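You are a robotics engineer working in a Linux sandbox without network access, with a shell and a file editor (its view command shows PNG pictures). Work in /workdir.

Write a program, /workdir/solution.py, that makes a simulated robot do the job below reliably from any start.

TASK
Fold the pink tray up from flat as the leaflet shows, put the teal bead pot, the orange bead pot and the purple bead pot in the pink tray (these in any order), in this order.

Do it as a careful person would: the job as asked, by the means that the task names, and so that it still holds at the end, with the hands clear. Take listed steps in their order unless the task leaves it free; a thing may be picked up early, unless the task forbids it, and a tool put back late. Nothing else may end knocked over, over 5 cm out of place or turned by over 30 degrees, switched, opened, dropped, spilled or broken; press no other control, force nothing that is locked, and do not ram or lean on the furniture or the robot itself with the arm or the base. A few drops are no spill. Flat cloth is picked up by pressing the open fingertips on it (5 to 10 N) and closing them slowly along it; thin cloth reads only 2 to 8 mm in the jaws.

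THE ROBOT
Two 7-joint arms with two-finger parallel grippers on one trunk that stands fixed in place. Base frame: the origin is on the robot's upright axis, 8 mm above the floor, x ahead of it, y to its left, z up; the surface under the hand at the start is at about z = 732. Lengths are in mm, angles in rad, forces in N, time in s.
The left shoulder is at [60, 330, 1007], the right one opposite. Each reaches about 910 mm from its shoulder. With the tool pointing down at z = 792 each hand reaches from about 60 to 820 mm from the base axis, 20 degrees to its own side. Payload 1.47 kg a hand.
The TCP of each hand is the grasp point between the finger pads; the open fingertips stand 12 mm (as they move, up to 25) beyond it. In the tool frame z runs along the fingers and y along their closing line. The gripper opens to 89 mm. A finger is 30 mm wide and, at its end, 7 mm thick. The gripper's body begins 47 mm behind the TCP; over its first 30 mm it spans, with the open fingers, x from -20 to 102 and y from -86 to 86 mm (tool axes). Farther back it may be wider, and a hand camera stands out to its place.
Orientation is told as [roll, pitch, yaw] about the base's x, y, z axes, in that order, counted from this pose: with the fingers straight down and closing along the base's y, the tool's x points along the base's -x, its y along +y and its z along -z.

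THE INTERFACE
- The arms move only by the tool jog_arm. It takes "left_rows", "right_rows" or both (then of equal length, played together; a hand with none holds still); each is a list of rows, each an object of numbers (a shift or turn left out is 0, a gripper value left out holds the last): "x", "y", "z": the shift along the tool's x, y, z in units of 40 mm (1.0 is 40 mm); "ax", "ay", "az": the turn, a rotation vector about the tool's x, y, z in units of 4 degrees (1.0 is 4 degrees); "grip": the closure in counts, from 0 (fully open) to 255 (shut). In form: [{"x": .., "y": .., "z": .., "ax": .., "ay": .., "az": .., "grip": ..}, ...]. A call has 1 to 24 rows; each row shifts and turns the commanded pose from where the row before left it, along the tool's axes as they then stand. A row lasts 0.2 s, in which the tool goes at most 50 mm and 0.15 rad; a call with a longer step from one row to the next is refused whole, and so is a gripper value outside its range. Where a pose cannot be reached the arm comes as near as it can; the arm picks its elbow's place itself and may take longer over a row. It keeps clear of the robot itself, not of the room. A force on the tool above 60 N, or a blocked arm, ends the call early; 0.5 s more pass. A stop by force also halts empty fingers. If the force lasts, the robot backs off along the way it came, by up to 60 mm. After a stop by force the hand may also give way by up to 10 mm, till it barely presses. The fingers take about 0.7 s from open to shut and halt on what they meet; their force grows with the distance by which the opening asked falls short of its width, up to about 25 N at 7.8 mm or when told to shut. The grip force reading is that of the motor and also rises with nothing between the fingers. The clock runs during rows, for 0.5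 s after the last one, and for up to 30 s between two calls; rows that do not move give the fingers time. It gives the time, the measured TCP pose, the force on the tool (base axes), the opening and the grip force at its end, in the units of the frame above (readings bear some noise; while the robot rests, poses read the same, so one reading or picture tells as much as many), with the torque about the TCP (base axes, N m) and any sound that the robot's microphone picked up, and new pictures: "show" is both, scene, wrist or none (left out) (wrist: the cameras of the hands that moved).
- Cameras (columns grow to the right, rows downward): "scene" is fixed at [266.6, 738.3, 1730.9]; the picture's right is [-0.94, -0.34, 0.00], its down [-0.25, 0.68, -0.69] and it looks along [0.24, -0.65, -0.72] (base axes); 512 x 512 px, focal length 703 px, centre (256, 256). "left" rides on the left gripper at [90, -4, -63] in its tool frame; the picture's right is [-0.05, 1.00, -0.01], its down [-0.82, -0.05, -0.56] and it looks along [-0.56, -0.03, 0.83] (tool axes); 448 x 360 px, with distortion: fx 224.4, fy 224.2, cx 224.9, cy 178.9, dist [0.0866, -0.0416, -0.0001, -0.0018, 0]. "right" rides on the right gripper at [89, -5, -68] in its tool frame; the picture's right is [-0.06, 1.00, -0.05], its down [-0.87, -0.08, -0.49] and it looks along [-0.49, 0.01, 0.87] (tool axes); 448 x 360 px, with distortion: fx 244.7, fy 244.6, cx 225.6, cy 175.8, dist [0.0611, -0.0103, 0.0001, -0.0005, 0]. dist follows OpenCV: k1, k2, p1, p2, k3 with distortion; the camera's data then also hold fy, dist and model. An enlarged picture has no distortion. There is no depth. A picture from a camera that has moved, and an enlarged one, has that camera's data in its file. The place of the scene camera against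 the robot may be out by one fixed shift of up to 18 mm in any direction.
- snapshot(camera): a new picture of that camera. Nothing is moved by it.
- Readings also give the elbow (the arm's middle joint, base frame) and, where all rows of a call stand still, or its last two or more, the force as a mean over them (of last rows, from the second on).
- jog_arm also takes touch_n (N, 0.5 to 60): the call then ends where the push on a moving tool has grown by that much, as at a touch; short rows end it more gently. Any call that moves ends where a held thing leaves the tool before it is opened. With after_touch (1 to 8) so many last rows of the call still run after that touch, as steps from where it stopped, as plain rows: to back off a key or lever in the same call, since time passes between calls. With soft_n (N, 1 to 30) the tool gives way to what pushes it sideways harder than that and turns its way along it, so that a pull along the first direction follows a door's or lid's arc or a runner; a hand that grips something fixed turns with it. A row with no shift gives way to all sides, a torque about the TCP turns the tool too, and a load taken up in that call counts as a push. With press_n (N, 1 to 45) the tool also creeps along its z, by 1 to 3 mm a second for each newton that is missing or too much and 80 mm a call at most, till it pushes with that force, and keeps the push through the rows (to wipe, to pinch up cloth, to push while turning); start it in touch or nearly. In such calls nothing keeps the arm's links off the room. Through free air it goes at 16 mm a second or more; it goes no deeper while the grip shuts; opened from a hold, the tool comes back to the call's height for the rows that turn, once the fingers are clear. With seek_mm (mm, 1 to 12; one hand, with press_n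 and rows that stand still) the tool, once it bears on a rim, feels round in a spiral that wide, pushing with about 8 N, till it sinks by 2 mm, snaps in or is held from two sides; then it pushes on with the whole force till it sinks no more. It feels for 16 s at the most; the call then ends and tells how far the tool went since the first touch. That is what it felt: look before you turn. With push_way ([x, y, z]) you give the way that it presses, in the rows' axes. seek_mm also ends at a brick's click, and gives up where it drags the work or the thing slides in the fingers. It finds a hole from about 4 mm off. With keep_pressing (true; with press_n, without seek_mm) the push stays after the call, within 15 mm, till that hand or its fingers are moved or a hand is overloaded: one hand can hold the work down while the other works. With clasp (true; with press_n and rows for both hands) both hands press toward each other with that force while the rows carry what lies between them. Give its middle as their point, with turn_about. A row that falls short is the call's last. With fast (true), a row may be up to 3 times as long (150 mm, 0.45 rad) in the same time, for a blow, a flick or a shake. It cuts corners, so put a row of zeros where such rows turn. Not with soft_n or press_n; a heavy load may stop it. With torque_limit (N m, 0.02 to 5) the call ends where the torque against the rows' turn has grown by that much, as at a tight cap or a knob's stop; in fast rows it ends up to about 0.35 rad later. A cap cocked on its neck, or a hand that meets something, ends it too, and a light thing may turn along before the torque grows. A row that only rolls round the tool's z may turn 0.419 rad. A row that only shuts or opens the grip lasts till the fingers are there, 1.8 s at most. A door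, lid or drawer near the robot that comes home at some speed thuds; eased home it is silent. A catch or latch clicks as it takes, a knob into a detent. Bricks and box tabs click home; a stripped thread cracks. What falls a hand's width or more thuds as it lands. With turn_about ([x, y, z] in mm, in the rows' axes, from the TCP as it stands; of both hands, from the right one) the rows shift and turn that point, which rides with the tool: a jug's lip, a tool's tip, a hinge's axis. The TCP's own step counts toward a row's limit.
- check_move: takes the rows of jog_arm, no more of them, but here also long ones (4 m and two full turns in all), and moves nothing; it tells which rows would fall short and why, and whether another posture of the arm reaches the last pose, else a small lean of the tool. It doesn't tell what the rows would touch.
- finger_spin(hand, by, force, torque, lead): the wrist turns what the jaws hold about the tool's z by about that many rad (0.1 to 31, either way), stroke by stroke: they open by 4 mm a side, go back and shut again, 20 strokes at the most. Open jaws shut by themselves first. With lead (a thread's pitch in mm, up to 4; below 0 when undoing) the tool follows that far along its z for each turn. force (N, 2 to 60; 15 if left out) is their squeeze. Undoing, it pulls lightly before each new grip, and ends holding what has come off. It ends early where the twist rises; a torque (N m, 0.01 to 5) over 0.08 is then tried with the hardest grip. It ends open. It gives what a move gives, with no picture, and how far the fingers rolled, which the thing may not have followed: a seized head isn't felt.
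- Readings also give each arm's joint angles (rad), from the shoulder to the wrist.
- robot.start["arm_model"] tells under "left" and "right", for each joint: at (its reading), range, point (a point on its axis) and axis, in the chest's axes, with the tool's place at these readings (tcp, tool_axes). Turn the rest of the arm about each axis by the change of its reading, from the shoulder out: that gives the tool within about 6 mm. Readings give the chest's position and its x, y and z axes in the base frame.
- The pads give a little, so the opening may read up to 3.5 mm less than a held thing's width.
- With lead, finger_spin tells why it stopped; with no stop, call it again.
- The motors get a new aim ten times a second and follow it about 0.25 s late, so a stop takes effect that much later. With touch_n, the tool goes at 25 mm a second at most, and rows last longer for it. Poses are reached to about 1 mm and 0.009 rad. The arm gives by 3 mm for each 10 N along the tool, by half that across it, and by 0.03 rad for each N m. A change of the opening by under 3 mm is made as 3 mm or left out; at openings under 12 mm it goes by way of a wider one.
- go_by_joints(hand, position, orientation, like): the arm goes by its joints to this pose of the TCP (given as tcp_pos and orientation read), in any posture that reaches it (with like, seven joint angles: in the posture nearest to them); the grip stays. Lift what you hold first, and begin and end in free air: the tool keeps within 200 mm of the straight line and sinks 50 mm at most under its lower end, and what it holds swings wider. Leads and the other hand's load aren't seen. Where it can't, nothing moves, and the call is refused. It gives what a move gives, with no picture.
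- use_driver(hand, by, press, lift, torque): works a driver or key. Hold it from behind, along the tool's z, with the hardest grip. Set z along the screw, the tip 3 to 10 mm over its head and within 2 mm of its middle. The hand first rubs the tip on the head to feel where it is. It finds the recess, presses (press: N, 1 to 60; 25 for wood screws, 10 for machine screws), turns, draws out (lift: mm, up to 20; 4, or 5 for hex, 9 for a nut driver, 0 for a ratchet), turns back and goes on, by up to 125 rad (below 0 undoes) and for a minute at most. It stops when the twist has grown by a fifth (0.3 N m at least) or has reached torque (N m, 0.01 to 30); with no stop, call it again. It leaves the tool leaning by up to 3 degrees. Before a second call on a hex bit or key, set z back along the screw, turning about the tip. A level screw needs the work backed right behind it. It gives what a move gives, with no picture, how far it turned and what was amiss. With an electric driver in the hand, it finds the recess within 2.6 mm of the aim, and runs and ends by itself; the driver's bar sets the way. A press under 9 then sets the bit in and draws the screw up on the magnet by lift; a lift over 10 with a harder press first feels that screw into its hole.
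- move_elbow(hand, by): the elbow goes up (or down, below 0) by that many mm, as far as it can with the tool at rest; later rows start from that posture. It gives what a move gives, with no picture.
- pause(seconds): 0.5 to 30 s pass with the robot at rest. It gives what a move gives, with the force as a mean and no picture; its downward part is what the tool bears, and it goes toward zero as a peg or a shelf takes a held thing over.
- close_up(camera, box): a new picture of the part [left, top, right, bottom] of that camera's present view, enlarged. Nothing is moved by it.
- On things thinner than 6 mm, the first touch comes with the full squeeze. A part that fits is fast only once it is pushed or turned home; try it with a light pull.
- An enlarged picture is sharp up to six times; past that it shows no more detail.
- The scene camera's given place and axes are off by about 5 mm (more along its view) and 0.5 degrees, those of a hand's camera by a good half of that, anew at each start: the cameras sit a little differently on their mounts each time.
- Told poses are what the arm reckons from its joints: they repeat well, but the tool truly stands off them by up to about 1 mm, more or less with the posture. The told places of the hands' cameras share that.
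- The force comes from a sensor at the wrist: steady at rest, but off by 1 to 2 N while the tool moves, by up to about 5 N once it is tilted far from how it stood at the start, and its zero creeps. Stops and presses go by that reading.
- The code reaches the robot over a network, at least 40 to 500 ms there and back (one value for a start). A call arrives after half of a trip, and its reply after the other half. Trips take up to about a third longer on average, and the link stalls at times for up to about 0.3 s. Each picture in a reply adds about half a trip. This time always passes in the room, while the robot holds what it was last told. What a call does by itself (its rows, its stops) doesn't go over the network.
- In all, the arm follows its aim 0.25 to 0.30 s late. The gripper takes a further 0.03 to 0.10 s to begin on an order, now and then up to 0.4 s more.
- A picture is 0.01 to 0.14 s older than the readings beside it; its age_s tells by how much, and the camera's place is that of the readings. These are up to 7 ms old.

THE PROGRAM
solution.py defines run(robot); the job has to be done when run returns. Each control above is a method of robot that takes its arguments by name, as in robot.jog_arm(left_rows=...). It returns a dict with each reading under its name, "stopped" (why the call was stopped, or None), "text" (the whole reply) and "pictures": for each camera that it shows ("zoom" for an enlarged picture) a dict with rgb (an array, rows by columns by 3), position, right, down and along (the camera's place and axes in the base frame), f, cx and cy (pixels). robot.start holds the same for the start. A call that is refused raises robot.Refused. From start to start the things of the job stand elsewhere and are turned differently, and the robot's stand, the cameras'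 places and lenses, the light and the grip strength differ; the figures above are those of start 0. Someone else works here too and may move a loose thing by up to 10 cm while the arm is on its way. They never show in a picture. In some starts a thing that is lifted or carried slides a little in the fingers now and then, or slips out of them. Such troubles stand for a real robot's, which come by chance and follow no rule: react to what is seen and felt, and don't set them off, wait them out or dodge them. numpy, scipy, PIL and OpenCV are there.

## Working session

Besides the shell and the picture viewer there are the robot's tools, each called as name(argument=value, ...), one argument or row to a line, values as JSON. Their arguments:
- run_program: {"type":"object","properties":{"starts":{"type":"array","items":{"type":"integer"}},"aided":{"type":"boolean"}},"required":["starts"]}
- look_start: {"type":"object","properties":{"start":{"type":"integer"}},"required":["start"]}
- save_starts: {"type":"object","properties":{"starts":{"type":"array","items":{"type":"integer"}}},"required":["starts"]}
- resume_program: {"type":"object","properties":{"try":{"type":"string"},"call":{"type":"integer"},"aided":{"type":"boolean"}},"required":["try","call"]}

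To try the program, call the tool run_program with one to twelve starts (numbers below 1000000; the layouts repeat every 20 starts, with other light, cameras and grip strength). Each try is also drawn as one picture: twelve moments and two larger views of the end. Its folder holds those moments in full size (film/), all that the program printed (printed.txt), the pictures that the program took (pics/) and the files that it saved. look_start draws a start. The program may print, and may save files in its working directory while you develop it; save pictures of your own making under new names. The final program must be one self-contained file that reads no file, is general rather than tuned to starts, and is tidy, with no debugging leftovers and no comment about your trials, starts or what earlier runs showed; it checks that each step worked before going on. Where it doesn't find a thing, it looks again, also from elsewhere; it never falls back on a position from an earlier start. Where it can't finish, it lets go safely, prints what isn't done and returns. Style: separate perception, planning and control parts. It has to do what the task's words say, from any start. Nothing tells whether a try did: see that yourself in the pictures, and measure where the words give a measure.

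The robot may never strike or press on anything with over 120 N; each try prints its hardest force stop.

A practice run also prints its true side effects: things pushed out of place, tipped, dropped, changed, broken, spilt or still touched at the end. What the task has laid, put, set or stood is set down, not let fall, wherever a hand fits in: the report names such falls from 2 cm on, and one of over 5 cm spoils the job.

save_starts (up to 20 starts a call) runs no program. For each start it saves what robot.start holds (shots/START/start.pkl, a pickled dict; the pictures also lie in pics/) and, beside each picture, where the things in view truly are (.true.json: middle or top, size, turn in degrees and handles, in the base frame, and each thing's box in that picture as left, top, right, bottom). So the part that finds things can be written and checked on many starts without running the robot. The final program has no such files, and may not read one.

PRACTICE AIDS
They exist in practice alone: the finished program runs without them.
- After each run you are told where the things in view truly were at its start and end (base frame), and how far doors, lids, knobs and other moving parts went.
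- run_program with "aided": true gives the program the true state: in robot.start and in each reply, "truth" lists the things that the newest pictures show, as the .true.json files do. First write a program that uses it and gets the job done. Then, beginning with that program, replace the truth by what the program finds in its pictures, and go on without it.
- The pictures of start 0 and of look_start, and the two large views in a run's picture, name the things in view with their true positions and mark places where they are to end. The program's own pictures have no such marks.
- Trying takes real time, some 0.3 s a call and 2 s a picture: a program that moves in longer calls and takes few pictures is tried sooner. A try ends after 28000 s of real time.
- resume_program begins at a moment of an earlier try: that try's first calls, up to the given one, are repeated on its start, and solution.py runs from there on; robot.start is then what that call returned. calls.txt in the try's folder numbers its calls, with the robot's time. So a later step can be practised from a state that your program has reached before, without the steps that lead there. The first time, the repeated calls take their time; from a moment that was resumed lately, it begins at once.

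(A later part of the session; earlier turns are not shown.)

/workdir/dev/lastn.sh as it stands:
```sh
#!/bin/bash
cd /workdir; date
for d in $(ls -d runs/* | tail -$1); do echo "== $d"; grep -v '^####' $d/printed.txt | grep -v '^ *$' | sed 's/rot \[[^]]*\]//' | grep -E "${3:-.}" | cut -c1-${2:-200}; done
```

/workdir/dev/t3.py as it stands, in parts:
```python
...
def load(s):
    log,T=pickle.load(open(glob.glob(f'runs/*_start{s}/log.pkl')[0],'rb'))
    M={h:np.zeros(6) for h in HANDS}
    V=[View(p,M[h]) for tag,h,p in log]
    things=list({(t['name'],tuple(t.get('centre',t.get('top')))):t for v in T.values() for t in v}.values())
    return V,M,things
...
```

run_program(
  starts=[106,107,110,111,115,116],
  aided=true,
)

```text
start 106: the program ran to its end; ended at 654 s after 343 calls; force stops 0; side effects: none; picture: runs/051_start106/film.png
truly, at the start (base frame, mm): pink tray middle [644.0, 171.0, 742.0], turned 69.0 degrees; bead pot middle [469.0, -139.0, 770.0], turned 138.0 degrees; pink tray inside top [640.0, 173.0, 743.0], turned 69.0 degrees; bead pot middle [465.0, -204.0, 770.0], turned 91.0 degrees; bead pot middle [451.0, -295.0, 770.0], turned 28.0 degrees; pink tray back wall middle [567.0, 200.0, 742.0], turned to -0.0 degrees (shut 90.0, open 0.0); pink tray left back ear middle [527.0, 88.0, 742.0], turned to 0.0 degrees (shut 90.0, open 0.0); pink tray right back ear middle [611.0, 311.0, 742.0], turned to -0.0 degrees (shut 90.0, open 0.0); pink tray left outer wall middle [602.0, 60.0, 742.0], turned to 0.0 degrees (shut 90.0, open 0.0); pink tray right outer wall middle [686.0, 283.0, 742.0], turned to 0.0 degrees (shut 90.0, open 0.0); pink tray left wall top middle [593.0, 36.0, 742.0], turned to -0.0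 degrees (shut 90.0, open 0.0); pot board middle [465.0, -213.0, 747.0], turned 177.0 degrees; pink tray right wall top middle [695.0, 306.0, 742.0], turned to -0.0 degrees (shut 90.0, open 0.0); pink tray left inner wall middle [584.0, 13.0, 742.0], turned to -0.0 degrees (shut 90.0, open 0.0); pink tray front wall middle [720.0, 143.0, 742.0], turned to -0.0 degrees (shut 90.0, open 0.0); pink tray right inner wall middle [703.0, 330.0, 742.0], turned to -0.0 degrees (shut 90.0, open 0.0)
truly, at the end (base frame, mm): pink tray middle [515.0, 135.0, 742.0], turned 88.0 degrees; bead pot middle [519.0, 191.0, 761.0], turned 136.0 degrees; pink tray inside top [511.0, 136.0, 743.0], turned 88.0 degrees; bead pot middle [515.0, 137.0, 761.0], turned 89.0 degrees; bead pot middle [517.0, 84.0, 761.0], turned 26.0 degrees; pink tray right wall top middle [519.0, 229.0, 789.0], turned to 78.1 degrees (shut 90.0, open 0.0); pink tray right inner wall middle [519.0, 226.0, 767.0], turned to 100.8 degrees (shut 90.0, open 0.0); pink tray right outer wall middle [519.0, 231.0, 765.0], turned to 89.5 degrees (shut 90.0, open 0.0); pink tray back wall middle [456.0, 137.0, 765.0], turned to 88.7 degrees (shut 90.0, open 0.0); pink tray front wall middle [576.0, 133.0, 765.0], turned to 83.7 degrees (shut 90.0, open 0.0); pink tray left wall top middle [512.0, 42.0, 789.0], turned to 78.8 degrees (shut 90.0, open 0.0); pink tray left inner wall middle [512.0, 45.0, 767.0], turned to 100.2 degrees (shut 90.0, open 0.0); pink tray left front ear middle [548.0, 41.0, 766.0], turned to 89.5 degrees (shut 90.0, open 0.0); pink tray left back ear middle [479.0, 43.0, 764.0], turned to 89.5 degrees (shut 90.0, open 0.0); gift tray leaflet middle [873.0, 110.0, 874.0], turned -98.0 degrees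; steel bench block middle [853.0, 492.0, 755.0], turned -140.0 degrees
truly, parts that move: pink tray back wall turns from 90 (shut) to 0 (open) degrees: -0 at the start, -0 to 134.9 on the way, 88.7 at the end; pink tray left back ear turns from 90 (shut) to 0 (open) degrees: 0 at the start, -0.1 to 118.8 on the way, 89.5 at the end; pink tray right back ear turns from 90 (shut) to 0 (open) degrees: -0 at the start, -0.1 to 118.5 on the way, 89.5 at the end; pink tray left outer wall turns from 90 (shut) to 0 (open) degrees: 0 at the start, 0 to 90.5 on the way, 89.4 at the end; pink tray right outer wall turns from 90 (shut) to 0 (open) degrees: 0 at the start, 0 to 90.6 on the way, 89.5 at the end; pink tray left wall top turns from 90 (shut) to 0 (open) degrees: -0 at the start, -0 to 101 on the way, 78.8 at the end; pink tray right wall top turns from 90 (shut) to 0 (open) degrees: -0 at the start, -0 to 100.9 on the way, 78.1 at the end; pink tray left inner wall turns from 90 (shut) to 0 (open) degrees: -0 at the start, -0 to 106.5 on the way, 100.2 at the end

start 107: the program ran to its end; ended at 564 s after 343 calls; force stops 0; side effects: none; picture: runs/051_start107/film.png
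truly, at the start (base frame, mm): pink tray middle [585.0, 98.0, 736.0], turned -87.0 degrees; bead pot middle [564.0, -162.0, 766.0], turned 33.0 degrees; pink tray inside top [589.0, 99.0, 737.0], turned -87.0 degrees; bead pot middle [589.0, -242.0, 766.0], turned 52.0 degrees; bead pot middle [583.0, -318.0, 766.0], turned 117.0 degrees; pink tray left front ear middle [499.0, 213.0, 736.0], turned to -0.0 degrees (shut 90.0, open 0.0); pink tray front wall middle [504.0, 94.0, 736.0], turned to -0.0 degrees (shut 90.0, open 0.0); pink tray left outer wall middle [579.0, 217.0, 736.0], turned to 0.0 degrees (shut 90.0, open 0.0); pink tray left wall top middle [578.0, 243.0, 736.0], turned to -0.0 degrees (shut 90.0, open 0.0); pink tray left inner wall middle [576.0, 267.0, 736.0], turned to -0.0 degrees (shut 90.0, open 0.0); pink tray right front ear middle [512.0, -24.0, 736.0], turned to -0.0 degrees (shut 90.0, open 0.0); pink tray right outer wall middle [592.0, -20.0, 736.0], turned to 0.0 degrees (shut 90.0, open 0.0); pink tray left back ear middle [659.0, 221.0, 736.0], turned to 0.0 degrees (shut 90.0, open 0.0); pink tray back wall middle [667.0, 103.0, 736.0], turned to -0.0 degrees (shut 90.0, open 0.0); bottle of distilled water middle [474.0, -459.0, 831.0], turned -75.0 degrees; pink tray right wall top middle [593.0, -46.0, 736.0], turned to -0.0 degrees (shut 90.0, open 0.0)
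truly, at the end (base frame, mm): pink tray middle [492.0, 121.0, 736.0], turned -89.0 degrees; bead pot middle [493.0, 160.0, 756.0], turned 28.0 degrees; pink tray inside top [496.0, 121.0, 737.0], turned -89.0 degrees; bead pot middle [489.0, 117.0, 756.0], turned 52.0 degrees; bead pot middle [489.0, 67.0, 756.0], turned 117.0 degrees; pink tray left wall top middle [491.0, 221.0, 784.0], turned to 59.6 degrees (shut 90.0, open 0.0); pink tray left inner wall middle [491.0, 199.0, 774.0], turned to 67.0 degrees (shut 90.0, open 0.0); pink tray left outer wall middle [491.0, 220.0, 759.0], turned to 82.6 degrees (shut 90.0, open 0.0); pink tray front wall middle [432.0, 120.0, 759.0], turned to 85.0 degrees (shut 90.0, open 0.0); pink tray back wall middle [553.0, 122.0, 759.0], turned to 85.0 degrees (shut 90.0, open 0.0); pink tray right wall top middle [493.0, 28.0, 783.0], turned to 79.0 degrees (shut 90.0, open 0.0); pink tray right inner wall middle [493.0, 30.0, 761.0], turned to 99.9 degrees (shut 90.0, open 0.0); pink tray right front ear middle [458.0, 27.0, 760.0], turned to 89.5 degrees (shut 90.0, open 0.0); pink tray right back ear middle [528.0, 28.0, 760.0], turned to 89.5 degrees (shut 90.0, open 0.0); gift tray leaflet middle [848.0, 119.0, 868.0], turned -89.0 degrees
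truly, parts that move: pink tray left front ear turns from 90 (shut) to 0 (open) degrees: -0 at the start, -0.1 to 119.2 on the way, 88.5 at the end; pink tray front wall turns from 90 (shut) to 0 (open) degrees: -0 at the start, -0 to 135 on the way, 85 at the end; pink tray left outer wall turns from 90 (shut) to 0 (open) degrees: 0 at the start, 0 to 90.5 on the way, 82.6 at the end; pink tray left wall top turns from 90 (shut) to 0 (open) degrees: -0 at the start, -0 to 100.6 on the way, 59.6 at the end; pink tray left inner wall turns from 90 (shut) to 0 (open) degrees: -0 at the start, -0 to 106.8 on the way, 67 at the end; pink tray right front ear turns from 90 (shut) to 0 (open) degrees: -0 at the start, -0.3 to 121.8 on the way, 89.5 at the end; pink tray right outer wall turns from 90 (shut) to 0 (open) degrees: 0 at the start, 0 to 90.5 on the way, 89.4 at the end; pink tray left back ear turns from 90 (shut) to 0 (open) degrees: 0 at the start, -0.3 to 119.6 on the way, 88.5 at the end

start 110: the program ran to its end; ended at 433 s after 251 calls; force stops 0; side effects: none; picture: runs/051_start110/film.png
truly, at the start (base frame, mm): pink tray middle [533.0, 40.0, 745.0], turned -109.0 degrees; bead pot middle [585.0, -245.0, 774.0], turned -81.0 degrees; pink tray inside top [536.0, 39.0, 746.0], turned -109.0 degrees; bead pot middle [528.0, -322.0, 774.0], turned 127.0 degrees; bead pot middle [488.0, -394.0, 774.0], turned 106.0 degrees; glue bottle middle [317.0, -499.0, 832.0], turned 110.0 degrees; pot board middle [533.0, -310.0, 750.0], turned 149.0 degrees; pink tray front wall middle [456.0, 68.0, 745.0], turned to -0.0 degrees (shut 90.0, open 0.0); spray bottle middle [626.0, -504.0, 879.0], turned -154.0 degrees;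 pink tray right front ear middle [418.0, -45.0, 745.0], turned to -0.0 degrees (shut 90.0, open 0.0); pink tray left front ear middle [497.0, 179.0, 745.0], turned to -0.0 degrees (shut 90.0, open 0.0); pink tray right outer wall middle [493.0, -72.0, 745.0], turned to 0.0 degrees (shut 90.0, open 0.0); pink tray right wall top middle [485.0, -96.0, 745.0], turned to -0.0 degrees (shut 90.0, open 0.0); pink tray left outer wall middle [572.0, 153.0, 745.0], turned to 0.0 degrees (shut 90.0, open 0.0); pink tray right inner wall middle [476.0, -119.0, 745.0], turned to -0.0 degrees (shut 90.0, open 0.0); pink tray left wall top middle [581.0, 176.0, 745.0], turned to -0.0 degrees (shut 90.0, open 0.0)
truly, at the end (base frame, mm): pink tray middle [482.0, 190.0, 745.0], turned -93.0 degrees; bead pot middle [585.0, -245.0, 774.0], turned -81.0 degrees; pink tray inside top [486.0, 190.0, 746.0], turned -93.0 degrees; pink tray right inner wall middle [475.0, 42.0, 795.0], turned to 0.3 degrees (shut 90.0, open 0.0); pink tray right wall top middle [476.0, 57.0, 775.0], turned to 14.9 degrees (shut 90.0, open 0.0); pink tray right front ear middle [435.0, 92.0, 774.0], turned to 74.8 degrees (shut 90.0, open 0.0); pink tray front wall middle [416.0, 193.0, 767.0], turned to 70.4 degrees (shut 90.0, open 0.0); pink tray right back ear middle [520.0, 88.0, 774.0], turned to 75.6 degrees (shut 90.0, open 0.0); pink tray back wall middle [548.0, 187.0, 767.0], turned to 70.7 degrees (shut 90.0, open 0.0); pink tray right outer wall middle [477.0, 76.0, 759.0], turned to 37.8 degrees (shut 90.0, open 0.0); pink tray left front ear middle [444.0, 292.0, 774.0], turned to 74.3 degrees (shut 90.0, open 0.0); pink tray left back ear middle [529.0, 288.0, 774.0], turned to 74.5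 degrees (shut 90.0, open 0.0); pink tray left outer wall middle [488.0, 307.0, 754.0], turned to 22.6 degrees (shut 90.0, open 0.0); pink tray left wall top middle [489.0, 330.0, 764.0], turned to 1.2 degrees (shut 90.0, open 0.0); pink tray left inner wall middle [490.0, 353.0, 774.0], turned to 1.3 degrees (shut 90.0, open 0.0); pot board middle [533.0, -310.0, 750.0], turned 149.0 degrees
truly, parts that move: pink tray front wall turns from 90 (shut) to 0 (open) degrees: -0 at the start, -0 to 135.5 on the way, 70.4 at the end; pink tray right front ear turns from 90 (shut) to 0 (open) degrees: -0 at the start, -0.2 to 121.1 on the way, 74.8 at the end; pink tray left front ear turns from 90 (shut) to 0 (open) degrees: -0 at the start, -0.1 to 117 on the way, 74.3 at the end; pink tray right outer wall turns from 90 (shut) to 0 (open) degrees: 0 at the start, 0 to 90.5 on the way, 37.8 at the end; pink tray right wall top turns from 90 (shut) to 0 (open) degrees: -0 at the start, -0 to 17.1 on the way, 14.9 at the end; pink tray left outer wall turns from 90 (shut) to 0 (open) degrees: 0 at the start, 0 to 41.2 on the way, 22.6 at the end; pink tray right inner wall turns from 90 (shut) to 0 (open) degrees: -0 at the start, -0 to 8.2 on the way, 0.3 at the end; pink tray left wall top turns from 90 (shut) to 0 (open) degrees: -0 at the start, -0 to 10.6 on the way, 1.2 at the end

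start 111: the program ran to its end; ended at 631 s after 338 calls; force stops 0; side effects: none; picture: runs/051_start111/film.png
truly, at the start (base frame, mm): pink tray middle [445.0, 198.0, 733.0], turned -85.0 degrees; bead pot middle [393.0, -86.0, 763.0], turned -40.0 degrees; pink tray inside top [449.0, 198.0, 734.0], turned -85.0 degrees; bead pot middle [446.0, -138.0, 763.0], turned 85.0 degrees; bead pot middle [517.0, -174.0, 763.0], turned 85.0 degrees; bottle of distilled water middle [572.0, -363.0, 827.0], turned 2.0 degrees; pink tray left outer wall middle [435.0, 316.0, 733.0], turned to 0.0 degrees (shut 90.0, open 0.0); pot board middle [453.0, -138.0, 738.0], turned -127.0 degrees; pink tray left back ear middle [514.0, 323.0, 733.0], turned to 0.0 degrees (shut 90.0, open 0.0); pink tray back wall middle [527.0, 205.0, 733.0], turned to -0.0 degrees (shut 90.0, open 0.0); pink tray left wall top middle [433.0, 342.0, 733.0], turned to -0.0 degrees (shut 90.0, open 0.0); pink tray left inner wall middle [430.0, 366.0, 733.0], turned to -0.0 degrees (shut 90.0, open 0.0); pink tray left front ear middle [355.0, 309.0, 733.0], turned to -0.0 degrees (shut 90.0, open 0.0); pink tray front wall middle [364.0, 191.0, 733.0], turned to -0.0 degrees (shut 90.0, open 0.0); wire jig plate middle [730.0, -187.0, 740.0], turned -131.0 degrees; gift tray leaflet middle [719.0, 204.0, 864.0], turned -82.0 degrees
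truly, at the end (base frame, mm): pink tray middle [425.0, 197.0, 733.0], turned -90.0 degrees; bead pot middle [425.0, 251.0, 752.0], turned -55.0 degrees; pink tray inside top [429.0, 197.0, 734.0], turned -90.0 degrees; bead pot middle [424.0, 196.0, 752.0], turned 71.0 degrees; bead pot middle [428.0, 142.0, 752.0], turned 86.0 degrees; pink tray left wall top middle [424.0, 291.0, 779.0], turned to 80.0 degrees (shut 90.0, open 0.0); pink tray left inner wall middle [424.0, 288.0, 757.0], turned to 99.0 degrees (shut 90.0, open 0.0); pink tray left outer wall middle [424.0, 293.0, 756.0], turned to 89.4 degrees (shut 90.0, open 0.0); pink tray back wall middle [486.0, 198.0, 756.0], turned to 84.9 degrees (shut 90.0, open 0.0); pink tray front wall middle [365.0, 197.0, 756.0], turned to 85.9 degrees (shut 90.0, open 0.0); pink tray right wall top middle [426.0, 103.0, 779.0], turned to 83.7 degrees (shut 90.0, open 0.0); pink tray right inner wall middle [426.0, 106.0, 757.0], turned to 95.4 degrees (shut 90.0, open 0.0); pink tray right outer wall middle [426.0, 101.0, 756.0], turned to 89.4 degrees (shut 90.0, open 0.0); pink tray right back ear middle [461.0, 104.0, 756.0], turned to 89.5 degrees (shut 90.0, open 0.0); pink tray right front ear middle [391.0, 103.0, 756.0], turned to 89.5 degrees (shut 90.0, open 0.0); gift tray leaflet middle [719.0, 204.0, 864.0], turned -82.0 degrees
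truly, parts that move: pink tray left outer wall turns from 90 (shut) to 0 (open) degrees: 0 at the start, 0 to 90.6 on the way, 89.4 at the end; pink tray left back ear turns from 90 (shut) to 0 (open) degrees: 0 at the start, -0.3 to 116.1 on the way, 89.5 at the end; pink tray back wall turns from 90 (shut) to 0 (open) degrees: -0 at the start, -0 to 136.8 on the way, 84.9 at the end; pink tray left wall top turns from 90 (shut) to 0 (open) degrees: -0 at the start, -0 to 100.7 on the way, 80 at the end; pink tray left inner wall turns from 90 (shut) to 0 (open) degrees: -0 at the start, -0 to 106.6 on the way, 99 at the end; pink tray left front ear turns from 90 (shut) to 0 (open) degrees: -0 at the start, -0.1 to 117.4 on the way, 89.5 at the end; pink tray front wall turns from 90 (shut) to 0 (open) degrees: -0 at the start, -0 to 135.4 on the way, 85.9 at the end; pink tray right outer wall turns from 90 (shut) to 0 (open) degrees: 0 at the start, 0 to 90.6 on the way, 89.4 at the end

start 115: the program ran to its end; ended at 571 s after 367 calls; force stops 0; side effects: none; picture: runs/051_start115/film.png
truly, at the start (base frame, mm): pink tray middle [478.0, 138.0, 734.0], turned -155.0 degrees; bead pot middle [429.0, -146.0, 764.0], turned 132.0 degrees; pink tray inside top [480.0, 134.0, 735.0], turned -155.0 degrees; bead pot middle [508.0, -124.0, 764.0], turned -163.0 degrees; bead pot middle [585.0, -83.0, 764.0], turned 0.0 degrees; glue bottle middle [510.0, -292.0, 821.0], turned 88.0 degrees; bottle of distilled water middle [655.0, -220.0, 829.0], turned 67.0 degrees; pot board middle [500.0, -118.0, 740.0], turned -72.0 degrees; pink tray front wall middle [443.0, 211.0, 734.0], turned to -0.0 degrees (shut 90.0, open 0.0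); pink tray right front ear middle [337.0, 159.0, 734.0], turned to -0.0 degrees (shut 90.0, open 0.0); pink tray right back ear middle [405.0, 14.0, 734.0], turned to -0.0 degrees (shut 90.0, open 0.0); pink tray right outer wall middle [371.0, 87.0, 734.0], turned to 0.0 degrees (shut 90.0, open 0.0); pink tray left front ear middle [552.0, 261.0, 734.0], turned to -0.0 degrees (shut 90.0, open 0.0); pink tray back wall middle [513.0, 64.0, 734.0], turned to -0.0 degrees (shut 90.0, open 0.0); pink tray right wall top middle [348.0, 76.0, 734.0], turned to -0.0 degrees (shut 90.0, open 0.0); pink tray right inner wall middle [325.0, 65.0, 734.0], turned to -0.0 degrees (shut 90.0, open 0.0)
truly, at the end (base frame, mm): pink tray middle [467.0, 178.0, 734.0], turned -93.0 degrees; bead pot middle [461.0, 128.0, 753.0], turned 130.0 degrees; pink tray inside top [471.0, 178.0, 735.0], turned -93.0 degrees; bead pot middle [464.0, 179.0, 753.0], turned 178.0 degrees; bead pot middle [471.0, 235.0, 753.0], turned 27.0 degrees; pink tray left wall top middle [471.0, 272.0, 781.0], turned to 77.0 degrees (shut 90.0, open 0.0); pink tray left inner wall middle [471.0, 269.0, 759.0], turned to 101.9 degrees (shut 90.0, open 0.0); pink tray left outer wall middle [472.0, 274.0, 758.0], turned to 89.5 degrees (shut 90.0, open 0.0); pink tray front wall middle [406.0, 181.0, 757.0], turned to 84.2 degrees (shut 90.0, open 0.0); pink tray back wall middle [528.0, 175.0, 757.0], turned to 84.0 degrees (shut 90.0, open 0.0); pink tray right wall top middle [462.0, 85.0, 781.0], turned to 81.6 degrees (shut 90.0, open 0.0); pink tray right inner wall middle [463.0, 88.0, 759.0], turned to 97.4 degrees (shut 90.0, open 0.0); pink tray right front ear middle [427.0, 87.0, 758.0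], turned to 89.4 degrees (shut 90.0, open 0.0); pink tray right outer wall middle [462.0, 82.0, 758.0], turned to 89.4 degrees (shut 90.0, open 0.0); pink tray right back ear middle [498.0, 83.0, 759.0], turned to 89.4 degrees (shut 90.0, open 0.0); gift tray leaflet middle [771.0, 252.0, 866.0], turned -83.0 degrees
truly, parts that move: pink tray front wall turns from 90 (shut) to 0 (open) degrees: -0 at the start, -0 to 135.7 on the way, 84.2 at the end; pink tray right front ear turns from 90 (shut) to 0 (open) degrees: -0 at the start, -0.1 to 116.6 on the way, 89.4 at the end; pink tray right back ear turns from 90 (shut) to 0 (open) degrees: -0 at the start, -0.2 to 120.5 on the way, 89.4 at the end; pink tray right outer wall turns from 90 (shut) to 0 (open) degrees: 0 at the start, 0 to 90.6 on the way, 89.4 at the end; pink tray left front ear turns from 90 (shut) to 0 (open) degrees: -0 at the start, -0 to 117.6 on the way, 89.5 at the end; pink tray back wall turns from 90 (shut) to 0 (open) degrees: -0 at the start, -0 to 136.5 on the way, 84 at the end; pink tray right wall top turns from 90 (shut) to 0 (open) degrees: -0 at the start, -0 to 103.7 on the way, 81.6 at the end; pink tray right inner wall turns from 90 (shut) to 0 (open) degrees: -0 at the start, -0 to 105.8 on the way, 97.4 at the end

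start 116: the program ran to its end; ended at 836 s after 449 calls; force stops 0; side effects: bead pot board was pushed out of place; picture: runs/051_start116/film.png
truly, at the start (base frame, mm): pink tray middle [614.0, 21.0, 741.0], turned -115.0 degrees; bead pot middle [545.0, -324.0, 769.0], turned -20.0 degrees; pink tray inside top [618.0, 19.0, 742.0], turned -115.0 degrees; bead pot middle [523.0, -244.0, 770.0], turned 79.0 degrees; bead pot middle [531.0, -166.0, 771.0], turned -35.0 degrees; pink tray front wall middle [540.0, 55.0, 741.0], turned to -0.0 degrees (shut 90.0, open 0.0); pink tray left front ear middle [591.0, 162.0, 741.0], turned to 0.0 degrees (shut 90.0, open 0.0); pink tray right front ear middle [492.0, -53.0, 741.0], turned to -0.0 degrees (shut 90.0, open 0.0); pink tray left outer wall middle [664.0, 129.0, 741.0], turned to 0.0 degrees (shut 90.0, open 0.0); pot board middle [536.0, -242.0, 747.0], turned 4.0 degrees; pink tray right outer wall middle [564.0, -87.0, 741.0], turned to -0.1 degrees (shut 90.0, open 0.0); pink tray left wall top middle [674.0, 152.0, 741.0], turned to 0.0 degrees (shut 90.0, open 0.0); pink tray right inner wall middle [543.0, -133.0, 741.0], turned to 0.1 degrees (shut 90.0, open 0.0); pink tray right wall top middle [554.0, -110.0, 741.0], turned to 0.0 degrees (shut 90.0, open 0.0); pink tray left inner wall middle [685.0, 175.0, 741.0], turned to 0.0 degrees (shut 90.0, open 0.0); pink tray back wall middle [688.0, -13.0, 741.0], turned to -0.0 degrees (shut 90.0, open 0.0)
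truly, at the end (base frame, mm): pink tray middle [506.0, 109.0, 741.0], turned -90.0 degrees; bead pot middle [503.0, 55.0, 759.0], turned -12.0 degrees; pink tray inside top [510.0, 109.0, 742.0], turned -90.0 degrees; bead pot middle [506.0, 110.0, 759.0], turned 83.0 degrees; bead pot middle [505.0, 156.0, 764.0], turned -83.0 degrees; pink tray left wall top middle [506.0, 203.0, 788.0], turned to 80.4 degrees (shut 90.0, open 0.0); pink tray left inner wall middle [506.0, 200.0, 765.0], turned to 98.6 degrees (shut 90.0, open 0.0); pink tray left outer wall middle [506.0, 205.0, 764.0], turned to 89.4 degrees (shut 90.0, open 0.0); pink tray left front ear middle [471.0, 203.0, 765.0], turned to 89.5 degrees (shut 90.0, open 0.0); pink tray front wall middle [445.0, 110.0, 764.0], turned to 84.7 degrees (shut 90.0, open 0.0); pink tray back wall middle [566.0, 109.0, 764.0], turned to 85.3 degrees (shut 90.0, open 0.0); pink tray right wall top middle [506.0, 16.0, 788.0], turned to 78.3 degrees (shut 90.0, open 0.0); pink tray right inner wall middle [506.0, 18.0, 766.0], turned to 100.7 degrees (shut 90.0, open 0.0); pink tray right front ear middle [470.0, 16.0, 765.0], turned to 89.5 degrees (shut 90.0, open 0.0); pink tray right back ear middle [540.0, 16.0, 765.0], turned to 89.5 degrees (shut 90.0, open 0.0); glue bottle middle [747.0, 527.0, 828.0], turned 105.0 degrees
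truly, parts that move: pink tray front wall turns from 90 (shut) to 0 (open) degrees: -0 at the start, -0 to 135.7 on the way, 84.7 at the end; pink tray left front ear turns from 90 (shut) to 0 (open) degrees: 0 at the start, -0.1 to 117.9 on the way, 89.5 at the end; pink tray right front ear turns from 90 (shut) to 0 (open) degrees: -0 at the start, -0.3 to 122.1 on the way, 89.5 at the end; pink tray left outer wall turns from 90 (shut) to 0 (open) degrees: 0 at the start, 0 to 90.5 on the way, 89.4 at the end; pink tray right outer wall turns from 90 (shut) to 0 (open) degrees: -0.1 at the start, -2.4 to 90.5 on the way, 89.4 at the end; pink tray left wall top turns from 90 (shut) to 0 (open) degrees: 0 at the start, 0 to 89.8 on the way, 80.4 at the end; pink tray right inner wall turns from 90 (shut) to 0 (open) degrees: 0.1 at the start, -2.3 to 106.5 on the way, 100.7 at the end; pink tray right wall top turns from 90 (shut) to 0 (open) degrees: 0 at the start, -2.4 to 99.9 on the way, 78.3 at the end
```

```bash
cd /workdir && dev/lastn.sh 6 110 'STOP|SOUND|Stopped|FAILED|folded'
```

```text
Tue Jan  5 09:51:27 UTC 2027
== runs/051_start106
Stopped: the right hand fell short of its goal. Not done: put the pots in.
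== runs/051_start107
Stopped: the right hand fell short of its goal. Not done: put the pots in.
== runs/051_start110
Stopped: the tabs of the right end do not go home. Not done: roll the ends over and lock them; put the pots in
== runs/051_start111
Stopped: the right hand fell short of its goal. Not done: put the pots in.
== runs/051_start115
  STOP 235 stopped in row 7 (right hand): the held thing left the tool; the commanded pose is now the
Stopped: the right hand fell short of its goal. Not done: put the pots in.
== runs/051_start116
Stopped: the right hand fell short of its goal. Not done: put the pots in.
```

```bash
cd /workdir && f(){ grep -v '^ *$' runs/051_start$1/printed.txt; }; echo == 106; f 106 | tail -9 | cut -c1-130; tail -7 runs/051_start106/calls.txt | tr '\n' ';'; echo; echo == 107; f 107 | sed -n '/roll_end -1/,/pack_pots/p' | cut -c1-150; echo == 110; f 110 | sed -n '/raise_end -1/,$p' | cut -c1-150;  echo == 116; f 116 | sed -n '1,/turn_page/p' | cut -c1-110;  f 116 | sed -n '/pack_pots/,$p' | cut -c1-90; echo == 115; f 115 | grep -B3 -A5 STOP | cut -c1-150
```

```text
== 106
311 set_pot_down orange
   314 see [516.9 136.8  -1.9] 0.81  | err[1.9 1.8 0.1] efL90 enL90 enR90 iL101 iR100 oL90 oR89 tL78 tR79 wf84 wn89
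318 pick_pot purple
   326 lid purple [ 451.6 -296.8  786.6] [ 0.6 -1.8 -0.4]
   328 lid purple [ 451.8 -296.5  786.6] [ 0.8 -1.5 -0.4]
   330 grip -1 39.2
330 set_pot_down purple
   333 see [517.2 135.5  -1. ] 0.86  | err[2.2 0.5 1. ] efL90 efR90 enR90 iL101 iR100 oL90 oR89 tL78 tR79 wf84 wn89
Stopped: the right hand fell short of its goal. Not done: put the pots in.
336 644.8 s jog_arm;337 646.6 s jog_arm;338 647.9 s jog_arm;339 650.1 s jog_arm;340 651.4 s jog_arm;341 652.5 s jog_arm;342 653.7 s jog_arm;
== 107
231 roll_end -1
   233 see [492.  117.    0.6] 0.96 oR33 | err[-0.  -1.  -0.4] efL73 efR81 enL76 enR83 oL17 tR2 wf87 wn88
   244 grip -1 6.3
245 roll_end 1
   249 see [493.1 118.4   0.3] 1.00 oL12 | err[ 0.1 -0.6  0.3] efL76 efR90 enL77 enR90 iR103 oR90 tR77 wf89 wn89
   261 grip 1 6.3
   269 see [492.4 117.8   0.1] 1.00 oR88 oL88 | err[-0.6 -0.2  0.1] efL90 efR90 enL90 enR90 iL105 iR101 oL90 oR90 tL74 tR78 wf86
269 pack_pots
== 110
172 raise_end -1
   174 see [472.1  60.5   0.7] 1.00 oR0 | err[ 0.1  0.5 -0.3] efL75 efR76 enL74 enR75 wf86 wn64
   185 see [471.6  62.5   0.9] 0.99 oR41 | err[-0.4  2.5 -0.1] efL74 efR82 enL74 enR75 oR40 wf86 wn63
185 raise_end 1
185 take_wall -1 6
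   187 see [472.6  62.5   0.6] 0.99 wn62 wf87 | err[ 0.6  2.5 -0.4] efL74 efR82 enL74 enR75 oR40 wf86 wn63
   192 grip -1 2.0
   200 see [472.7  60.7   0.7] 0.99 oL1 | err[ 0.7  0.7 -0.3] efL74 efR76 enL74 enR82 oR39 wf71 wn86
   211 see [473.9  60.7   0.8] 0.98 oL42 | err[0.9 0.7 0.8] efL75 efR75 enL81 enR81 oL40 oR38 wf68 wn85
211 clamp_ears 1
   219 see [474.1  60.7   0.7] 0.99 wn71 wf68 | err[ 0.1  0.7 -0.3] efL75 efR75 enL74 enR75 oL40 oR38 wf68 wn70
   223 see [474.1  60.4   0.7] 0.99  | err[ 0.1  0.4 -0.3] efL75 efR75 enL74 enR75 oL40 oR38 wf68 wn70
   226 feel_level 1 9.1
227 roll_end -1
   229 see [476.5  59.    0.6] 0.94 oR38 | err[-0.5 -1.   0.6] efL74 efR76 enL74 enR84 oL12 oR35 wf81 wn89
   240 grip -1 0.0
   244 grip -1 0.0
   248 grip -1 0.0
Stopped: the tabs of the right end do not go home. Not done: roll the ends over and lock them; put the pots in.
== 116
   14 see [611.2  16.4 -24.5] 0.98  | err[-2.8 -4.6  0.5] 
   16 see [617.6  25.9 -25.6] 0.99  | err[ 3.6  4.9 -0.6] 
   18 see [614.   22.7 -24.6] 0.98  | err[0.  1.7 0.4] 
   21 feel_level 1 21.6
21 survey
   39 see [617.   23.1 -24.9] 0.94  | err[3.  2.1 0.1] 
   39 see [616.8  21.  -24.9] 0.95  | err[ 2.8 -0.   0.1] 
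39 slide_blank
   45 see [615.   19.9 -24.7] 0.90  | err[ 1.  -1.1  0.3] 
   48 feel_level -1 6.1
   50 feel_level 1 6.6
   58 see [608.9  94.3 -24.3] 0.95  | err[ 0.9  1.3 -0.3] 
58 slide_blank
   64 see [608.2  92.8 -24.3] 0.95  | err[ 0.2 -0.2 -0.3] 
   70 feel_level -1 6.0
   72 feel_level 1 6.5
   81 see [552.1 110.6  -0.4] 0.98  | err[ 1.1  0.6 -0.4] 
81 turn_page
295 pack_pots
   306 lid teal [ 630.4 -301.3  773.7] [ 1.4 -0.3  0.7]
   306 lid orange [ 676.1 -225.7  773.2] [ 2.1 -0.7  0.2]
   306 lid purple [ 702.  -167.6  770.5] [  1.    0.4 -15.5]
306 pick_pot purple
   314 lid purple [ 700.9 -151.   793.2] [-0.1 17.   7.2]
   316 lid purple [ 693.1 -145.   793.2] [-7.9 23.   7.2]
   324 lid purple [ 696.8 -155.7  788.1] [-4.2 12.3  2.1]
   326 lid purple [ 702.4 -150.2  788.1] [ 1.4 17.8  2.1]
   334 lid purple [ 701.4 -148.1  794.5] [ 0.4 19.9  8.5]
   336 lid purple [ 700.6 -141.4  794.5] [-0.4 26.6  8.5]
   344 lid purple [ 699.8 -161.1  784.4] [-1.2  6.9 -1.6]
345 pick_pot purple
   353 lid purple [ 699.5 -163.8  781.3] [-1.5  4.2 -4.7]
   355 lid purple [ 702.5 -156.6  781.3] [ 1.5 11.4 -4.7]
   363 lid purple [ 699.4 -166.7  777.9] [-1.6  1.3 -8.1]
   365 lid purple [ 702.9 -158.   777.9] [ 1.9 10.  -8.1]
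   373 lid purple [ 700.5 -160.   784. ] [-0.5  8.  -2. ]
   375 lid purple [ 703.2 -152.   784. ] [ 2.2 16.  -2. ]
   383 lid purple [ 698.4 -167.3  780.1] [-2.6  0.7 -5.9]
384 pick_pot purple
   392 lid purple [ 702.4 -156.4  781.3] [ 1.4 11.6 -4.7]
   394 lid purple [ 702.8 -154.3  781.3] [ 1.8 13.7 -4.7]
   396 grip -1 32.7
396 set_pot_down purple
   399 see [505.  109.3  -1.2] 0.94  | err[-1.   0.3 -1.2] efL90 efR90 enL90 iL99 iR102 oL
403 pick_pot orange
   411 lid orange [ 674.8 -225.3  774.3] [ 0.8 -0.3  1.3]
   413 lid orange [ 674.6 -225.5  774.3] [ 0.6 -0.5  1.3]
   415 grip -1 44.4
415 set_pot_down orange
   418 see [504.7 111.2  -1.3] 0.81  | err[-1.3  2.2 -1.3] efR90 enL90 enR90 iL99 iR101 oL
422 pick_pot teal
   430 lid teal [ 630.2 -301.9  773.3] [ 1.2 -0.9  0.3]
   432 lid teal [ 630.  -302.6  773.3] [ 1.  -1.6  0.3]
   434 grip -1 44.4
434 set_pot_down teal
   437 see [504.  112.7  -1.4] 0.79  | err[-2.   3.7 -1.4] efR90 enL90 enR90 iL99 iR101 oL
Stopped: the right hand fell short of its goal. Not done: put the pots in.
== 115
   226 feel_level 1 9.2
227 roll_end -1
   229 see [464.8 177.7  -2.5] 0.93 oR37 | err[ 0.8  1.7 -0.5] efL75 efR84 enL74 enR85 oL9 oR36 wf88 wn89
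  STOP 235 stopped in row 7 (right hand): the held thing left the tool; the commanded pose is now the
   241 grip -1 6.5
242 roll_end 1
   246 see [466.9 179.9  -2.9] 1.00 oL20 | err[-0.1  0.9  0.1] efL76 efR90 enL76 enR90 iR105 oR90 tR75 wf88 wn87
   257 grip 1 6.5
   265 see [467.8 178.6  -2.9] 1.00 oR90 oL93 | err[0.8 0.6 0.1] efL90 efR90 enL90 enR90 iL103 iR97 oL90 oR89 tL76 tR82 wf84
```

```bash
cd /workdir && cat > dev/hist.py <<'E'
import sys,pickle
log=pickle.load(open(f'/workdir/runs/{sys.argv[1]}/views.pkl','rb')); last=None
for l in log:
    if l[0]=='track':
        b=l[6].get(sys.argv[2])
        if b and (b['centre'],b['yaw'])!=last: last=(b['centre'],b['yaw']); print(l[1],b['n'],last)
E
python3 dev/hist.py 051_start116 'pot board'; grep -v '^ *$' runs/051_start116/printed.txt | sed -n '/turn_page/,/fold_ears/p' | cut -c1-100
```

```text
14 10 ([536.0, -242.0, 747.0], 4.0)
58 58 ([536.0, -188.0, 747.0], 7.0)
399 394 ([601.0, -211.0, 746.0], -24.0)
81 turn_page
   87 see [551.3 109.1  -0.3] 1.00  | err[ 0.3 -0.9 -0.3] 
   90 feel_level 1 6.7
   93 feel_level -1 5.7
   104 see [565.3 109.1  -1. ] 0.97 p29 | err[-6.7 -0.9 -0. ] iR-2 tR-2 wf28
   109 grip -1 2.1
115 crease_wall -1 90 105
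117 take_wall 1 22
   121 see [505.4 110.9  -0.9] 0.98 wn87 wf30 | err[1.4 0.9 0.1] wf30 wn86
   126 grip 1 2.1
131 crease_wall 1 60 136
133 take_wall -1 22
   135 see [505.5 110.9  -1.2] 0.99 wn56 wf86 | err[ 1.5 -0.1 -0.2] wf85 wn54
   140 grip -1 2.1
145 crease_wall -1 80 136
   155 see [506.4 110.4  -0.8] 0.99 wn70 wf71 | err[1.4 0.4 0.2] wn71
155 fold_ears 1
```

View /workdir/runs/051_start116/film.png

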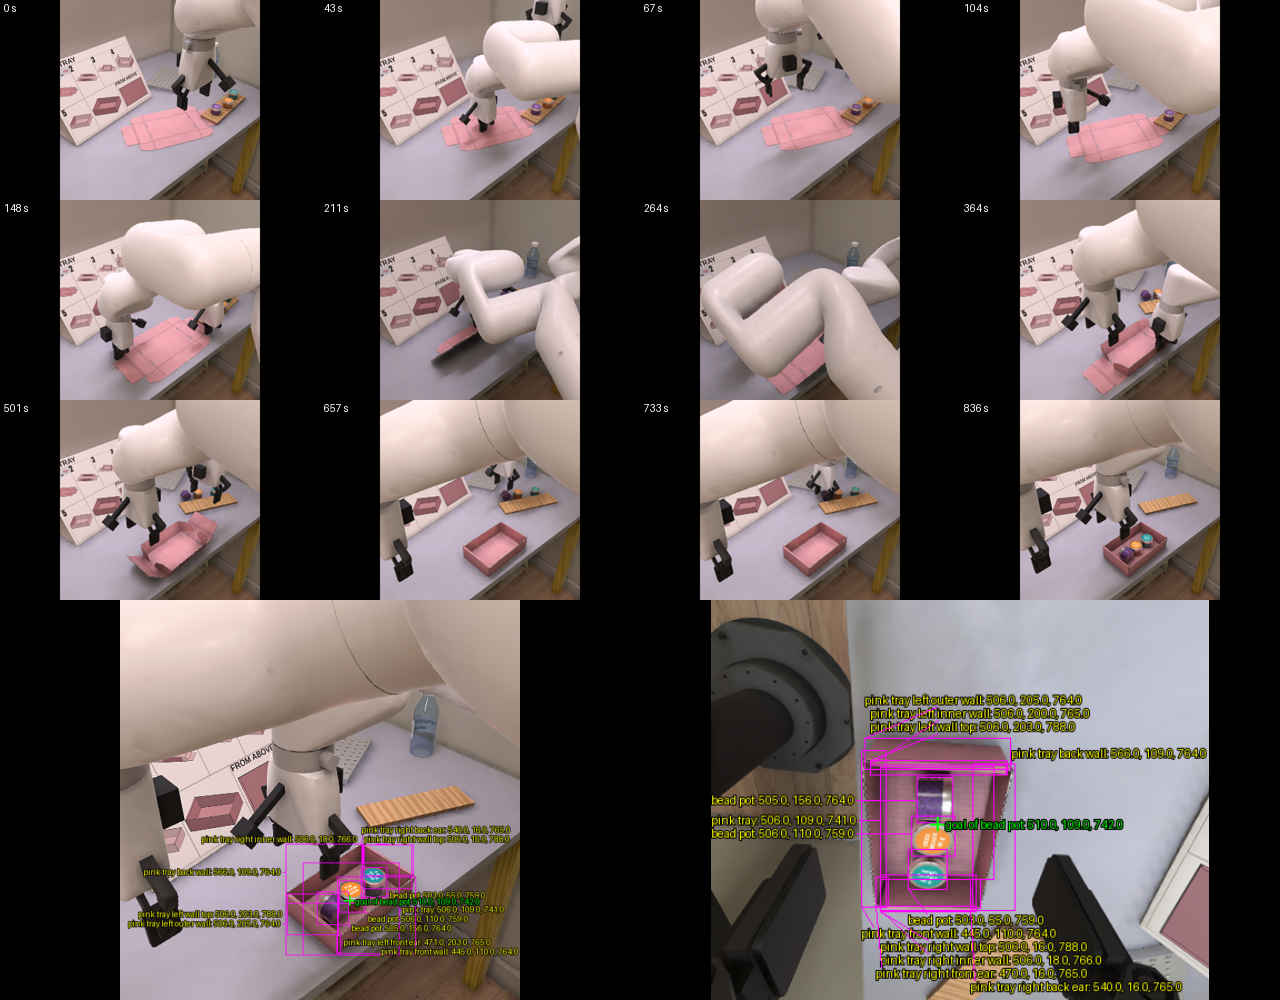

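```bash
cd /workdir && cat > dev/pic.py <<'E'
import sys,pickle,numpy as np,cv2
ims=[]
for a in sys.argv[1:]:
    run,ns=a.split(':'); log=pickle.load(open(f'/workdir/runs/{run}/views.pkl','rb'))
    for n in ns.split(','):
        n,*i=n.split('.'); l=[l for l in log if l[1]==int(n)][0]
        for k,(p,m) in enumerate(l[4]):
            if i and k!=int(i[0]): continue
            im=np.ascontiguousarray(np.array(p['rgb'],np.uint8)[...,::-1]); cv2.putText(im,f'{run[-3:]}:{n}.{k}',(4,14),0,.5,(0,255,255)); ims.append(im)
c=min(3,len(ims))
while len(ims)%c: ims.append(ims[0]*0)
cv2.imwrite('/workdir/dev/m.png',np.vstack([np.hstack(ims[i:i+c]) for i in range(0,len(ims),c)]))
E
grep -v '^ *$' runs/051_start107/printed.txt | sed -n '/pack_pots/,$p' | grep -E 'see|grip|pot' | cut -c1-150; ls runs/051_start110/film
```

```text
269 pack_pots
280 pick_pot teal
   292 grip -1 42.2
292 set_pot_down teal
   295 see [490.  116.9  -0.1] 0.90  | err[-3.  -1.1 -0.1] efL90 efR90 enL90 enR90 iL105 iR101 oL90 oR90 tL74 tR78 wf86 wn86
299 pick_pot orange
   311 grip -1 42.2
311 set_pot_down orange
   314 see [488.5 120.2   0.1] 0.84  | err[-3.5 -0.8 -0.9] efL89 efR90 enL88 enR90 iL67 iR100 oL83 oR89 tL60 tR79 wf85 wn85
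318 pick_pot purple
   330 grip -1 41.9
330 set_pot_down purple
   333 see [486.5 121.   -1.2] 0.81  | err[-5.5  0.  -2.2] efL88 efR90 enL88 enR90 iL67 iR100 oR89 tL60 tR79 wf85 wn85
Stopped: the right hand fell short of its goal. Not done: put the pots in.
00_0s.png
01_26s.png
02_45s.png
03_70s.png
04_96s.png
05_125s.png
06_148s.png
07_190s.png
08_238s.png
09_297s.png
10_350s.png
11_433s.png
```

```bash
cd /workdir && python3 dev/pic.py 051_start110:223,229 051_start115:229 051_start107:295.0,314
```

```text
(no output)
```

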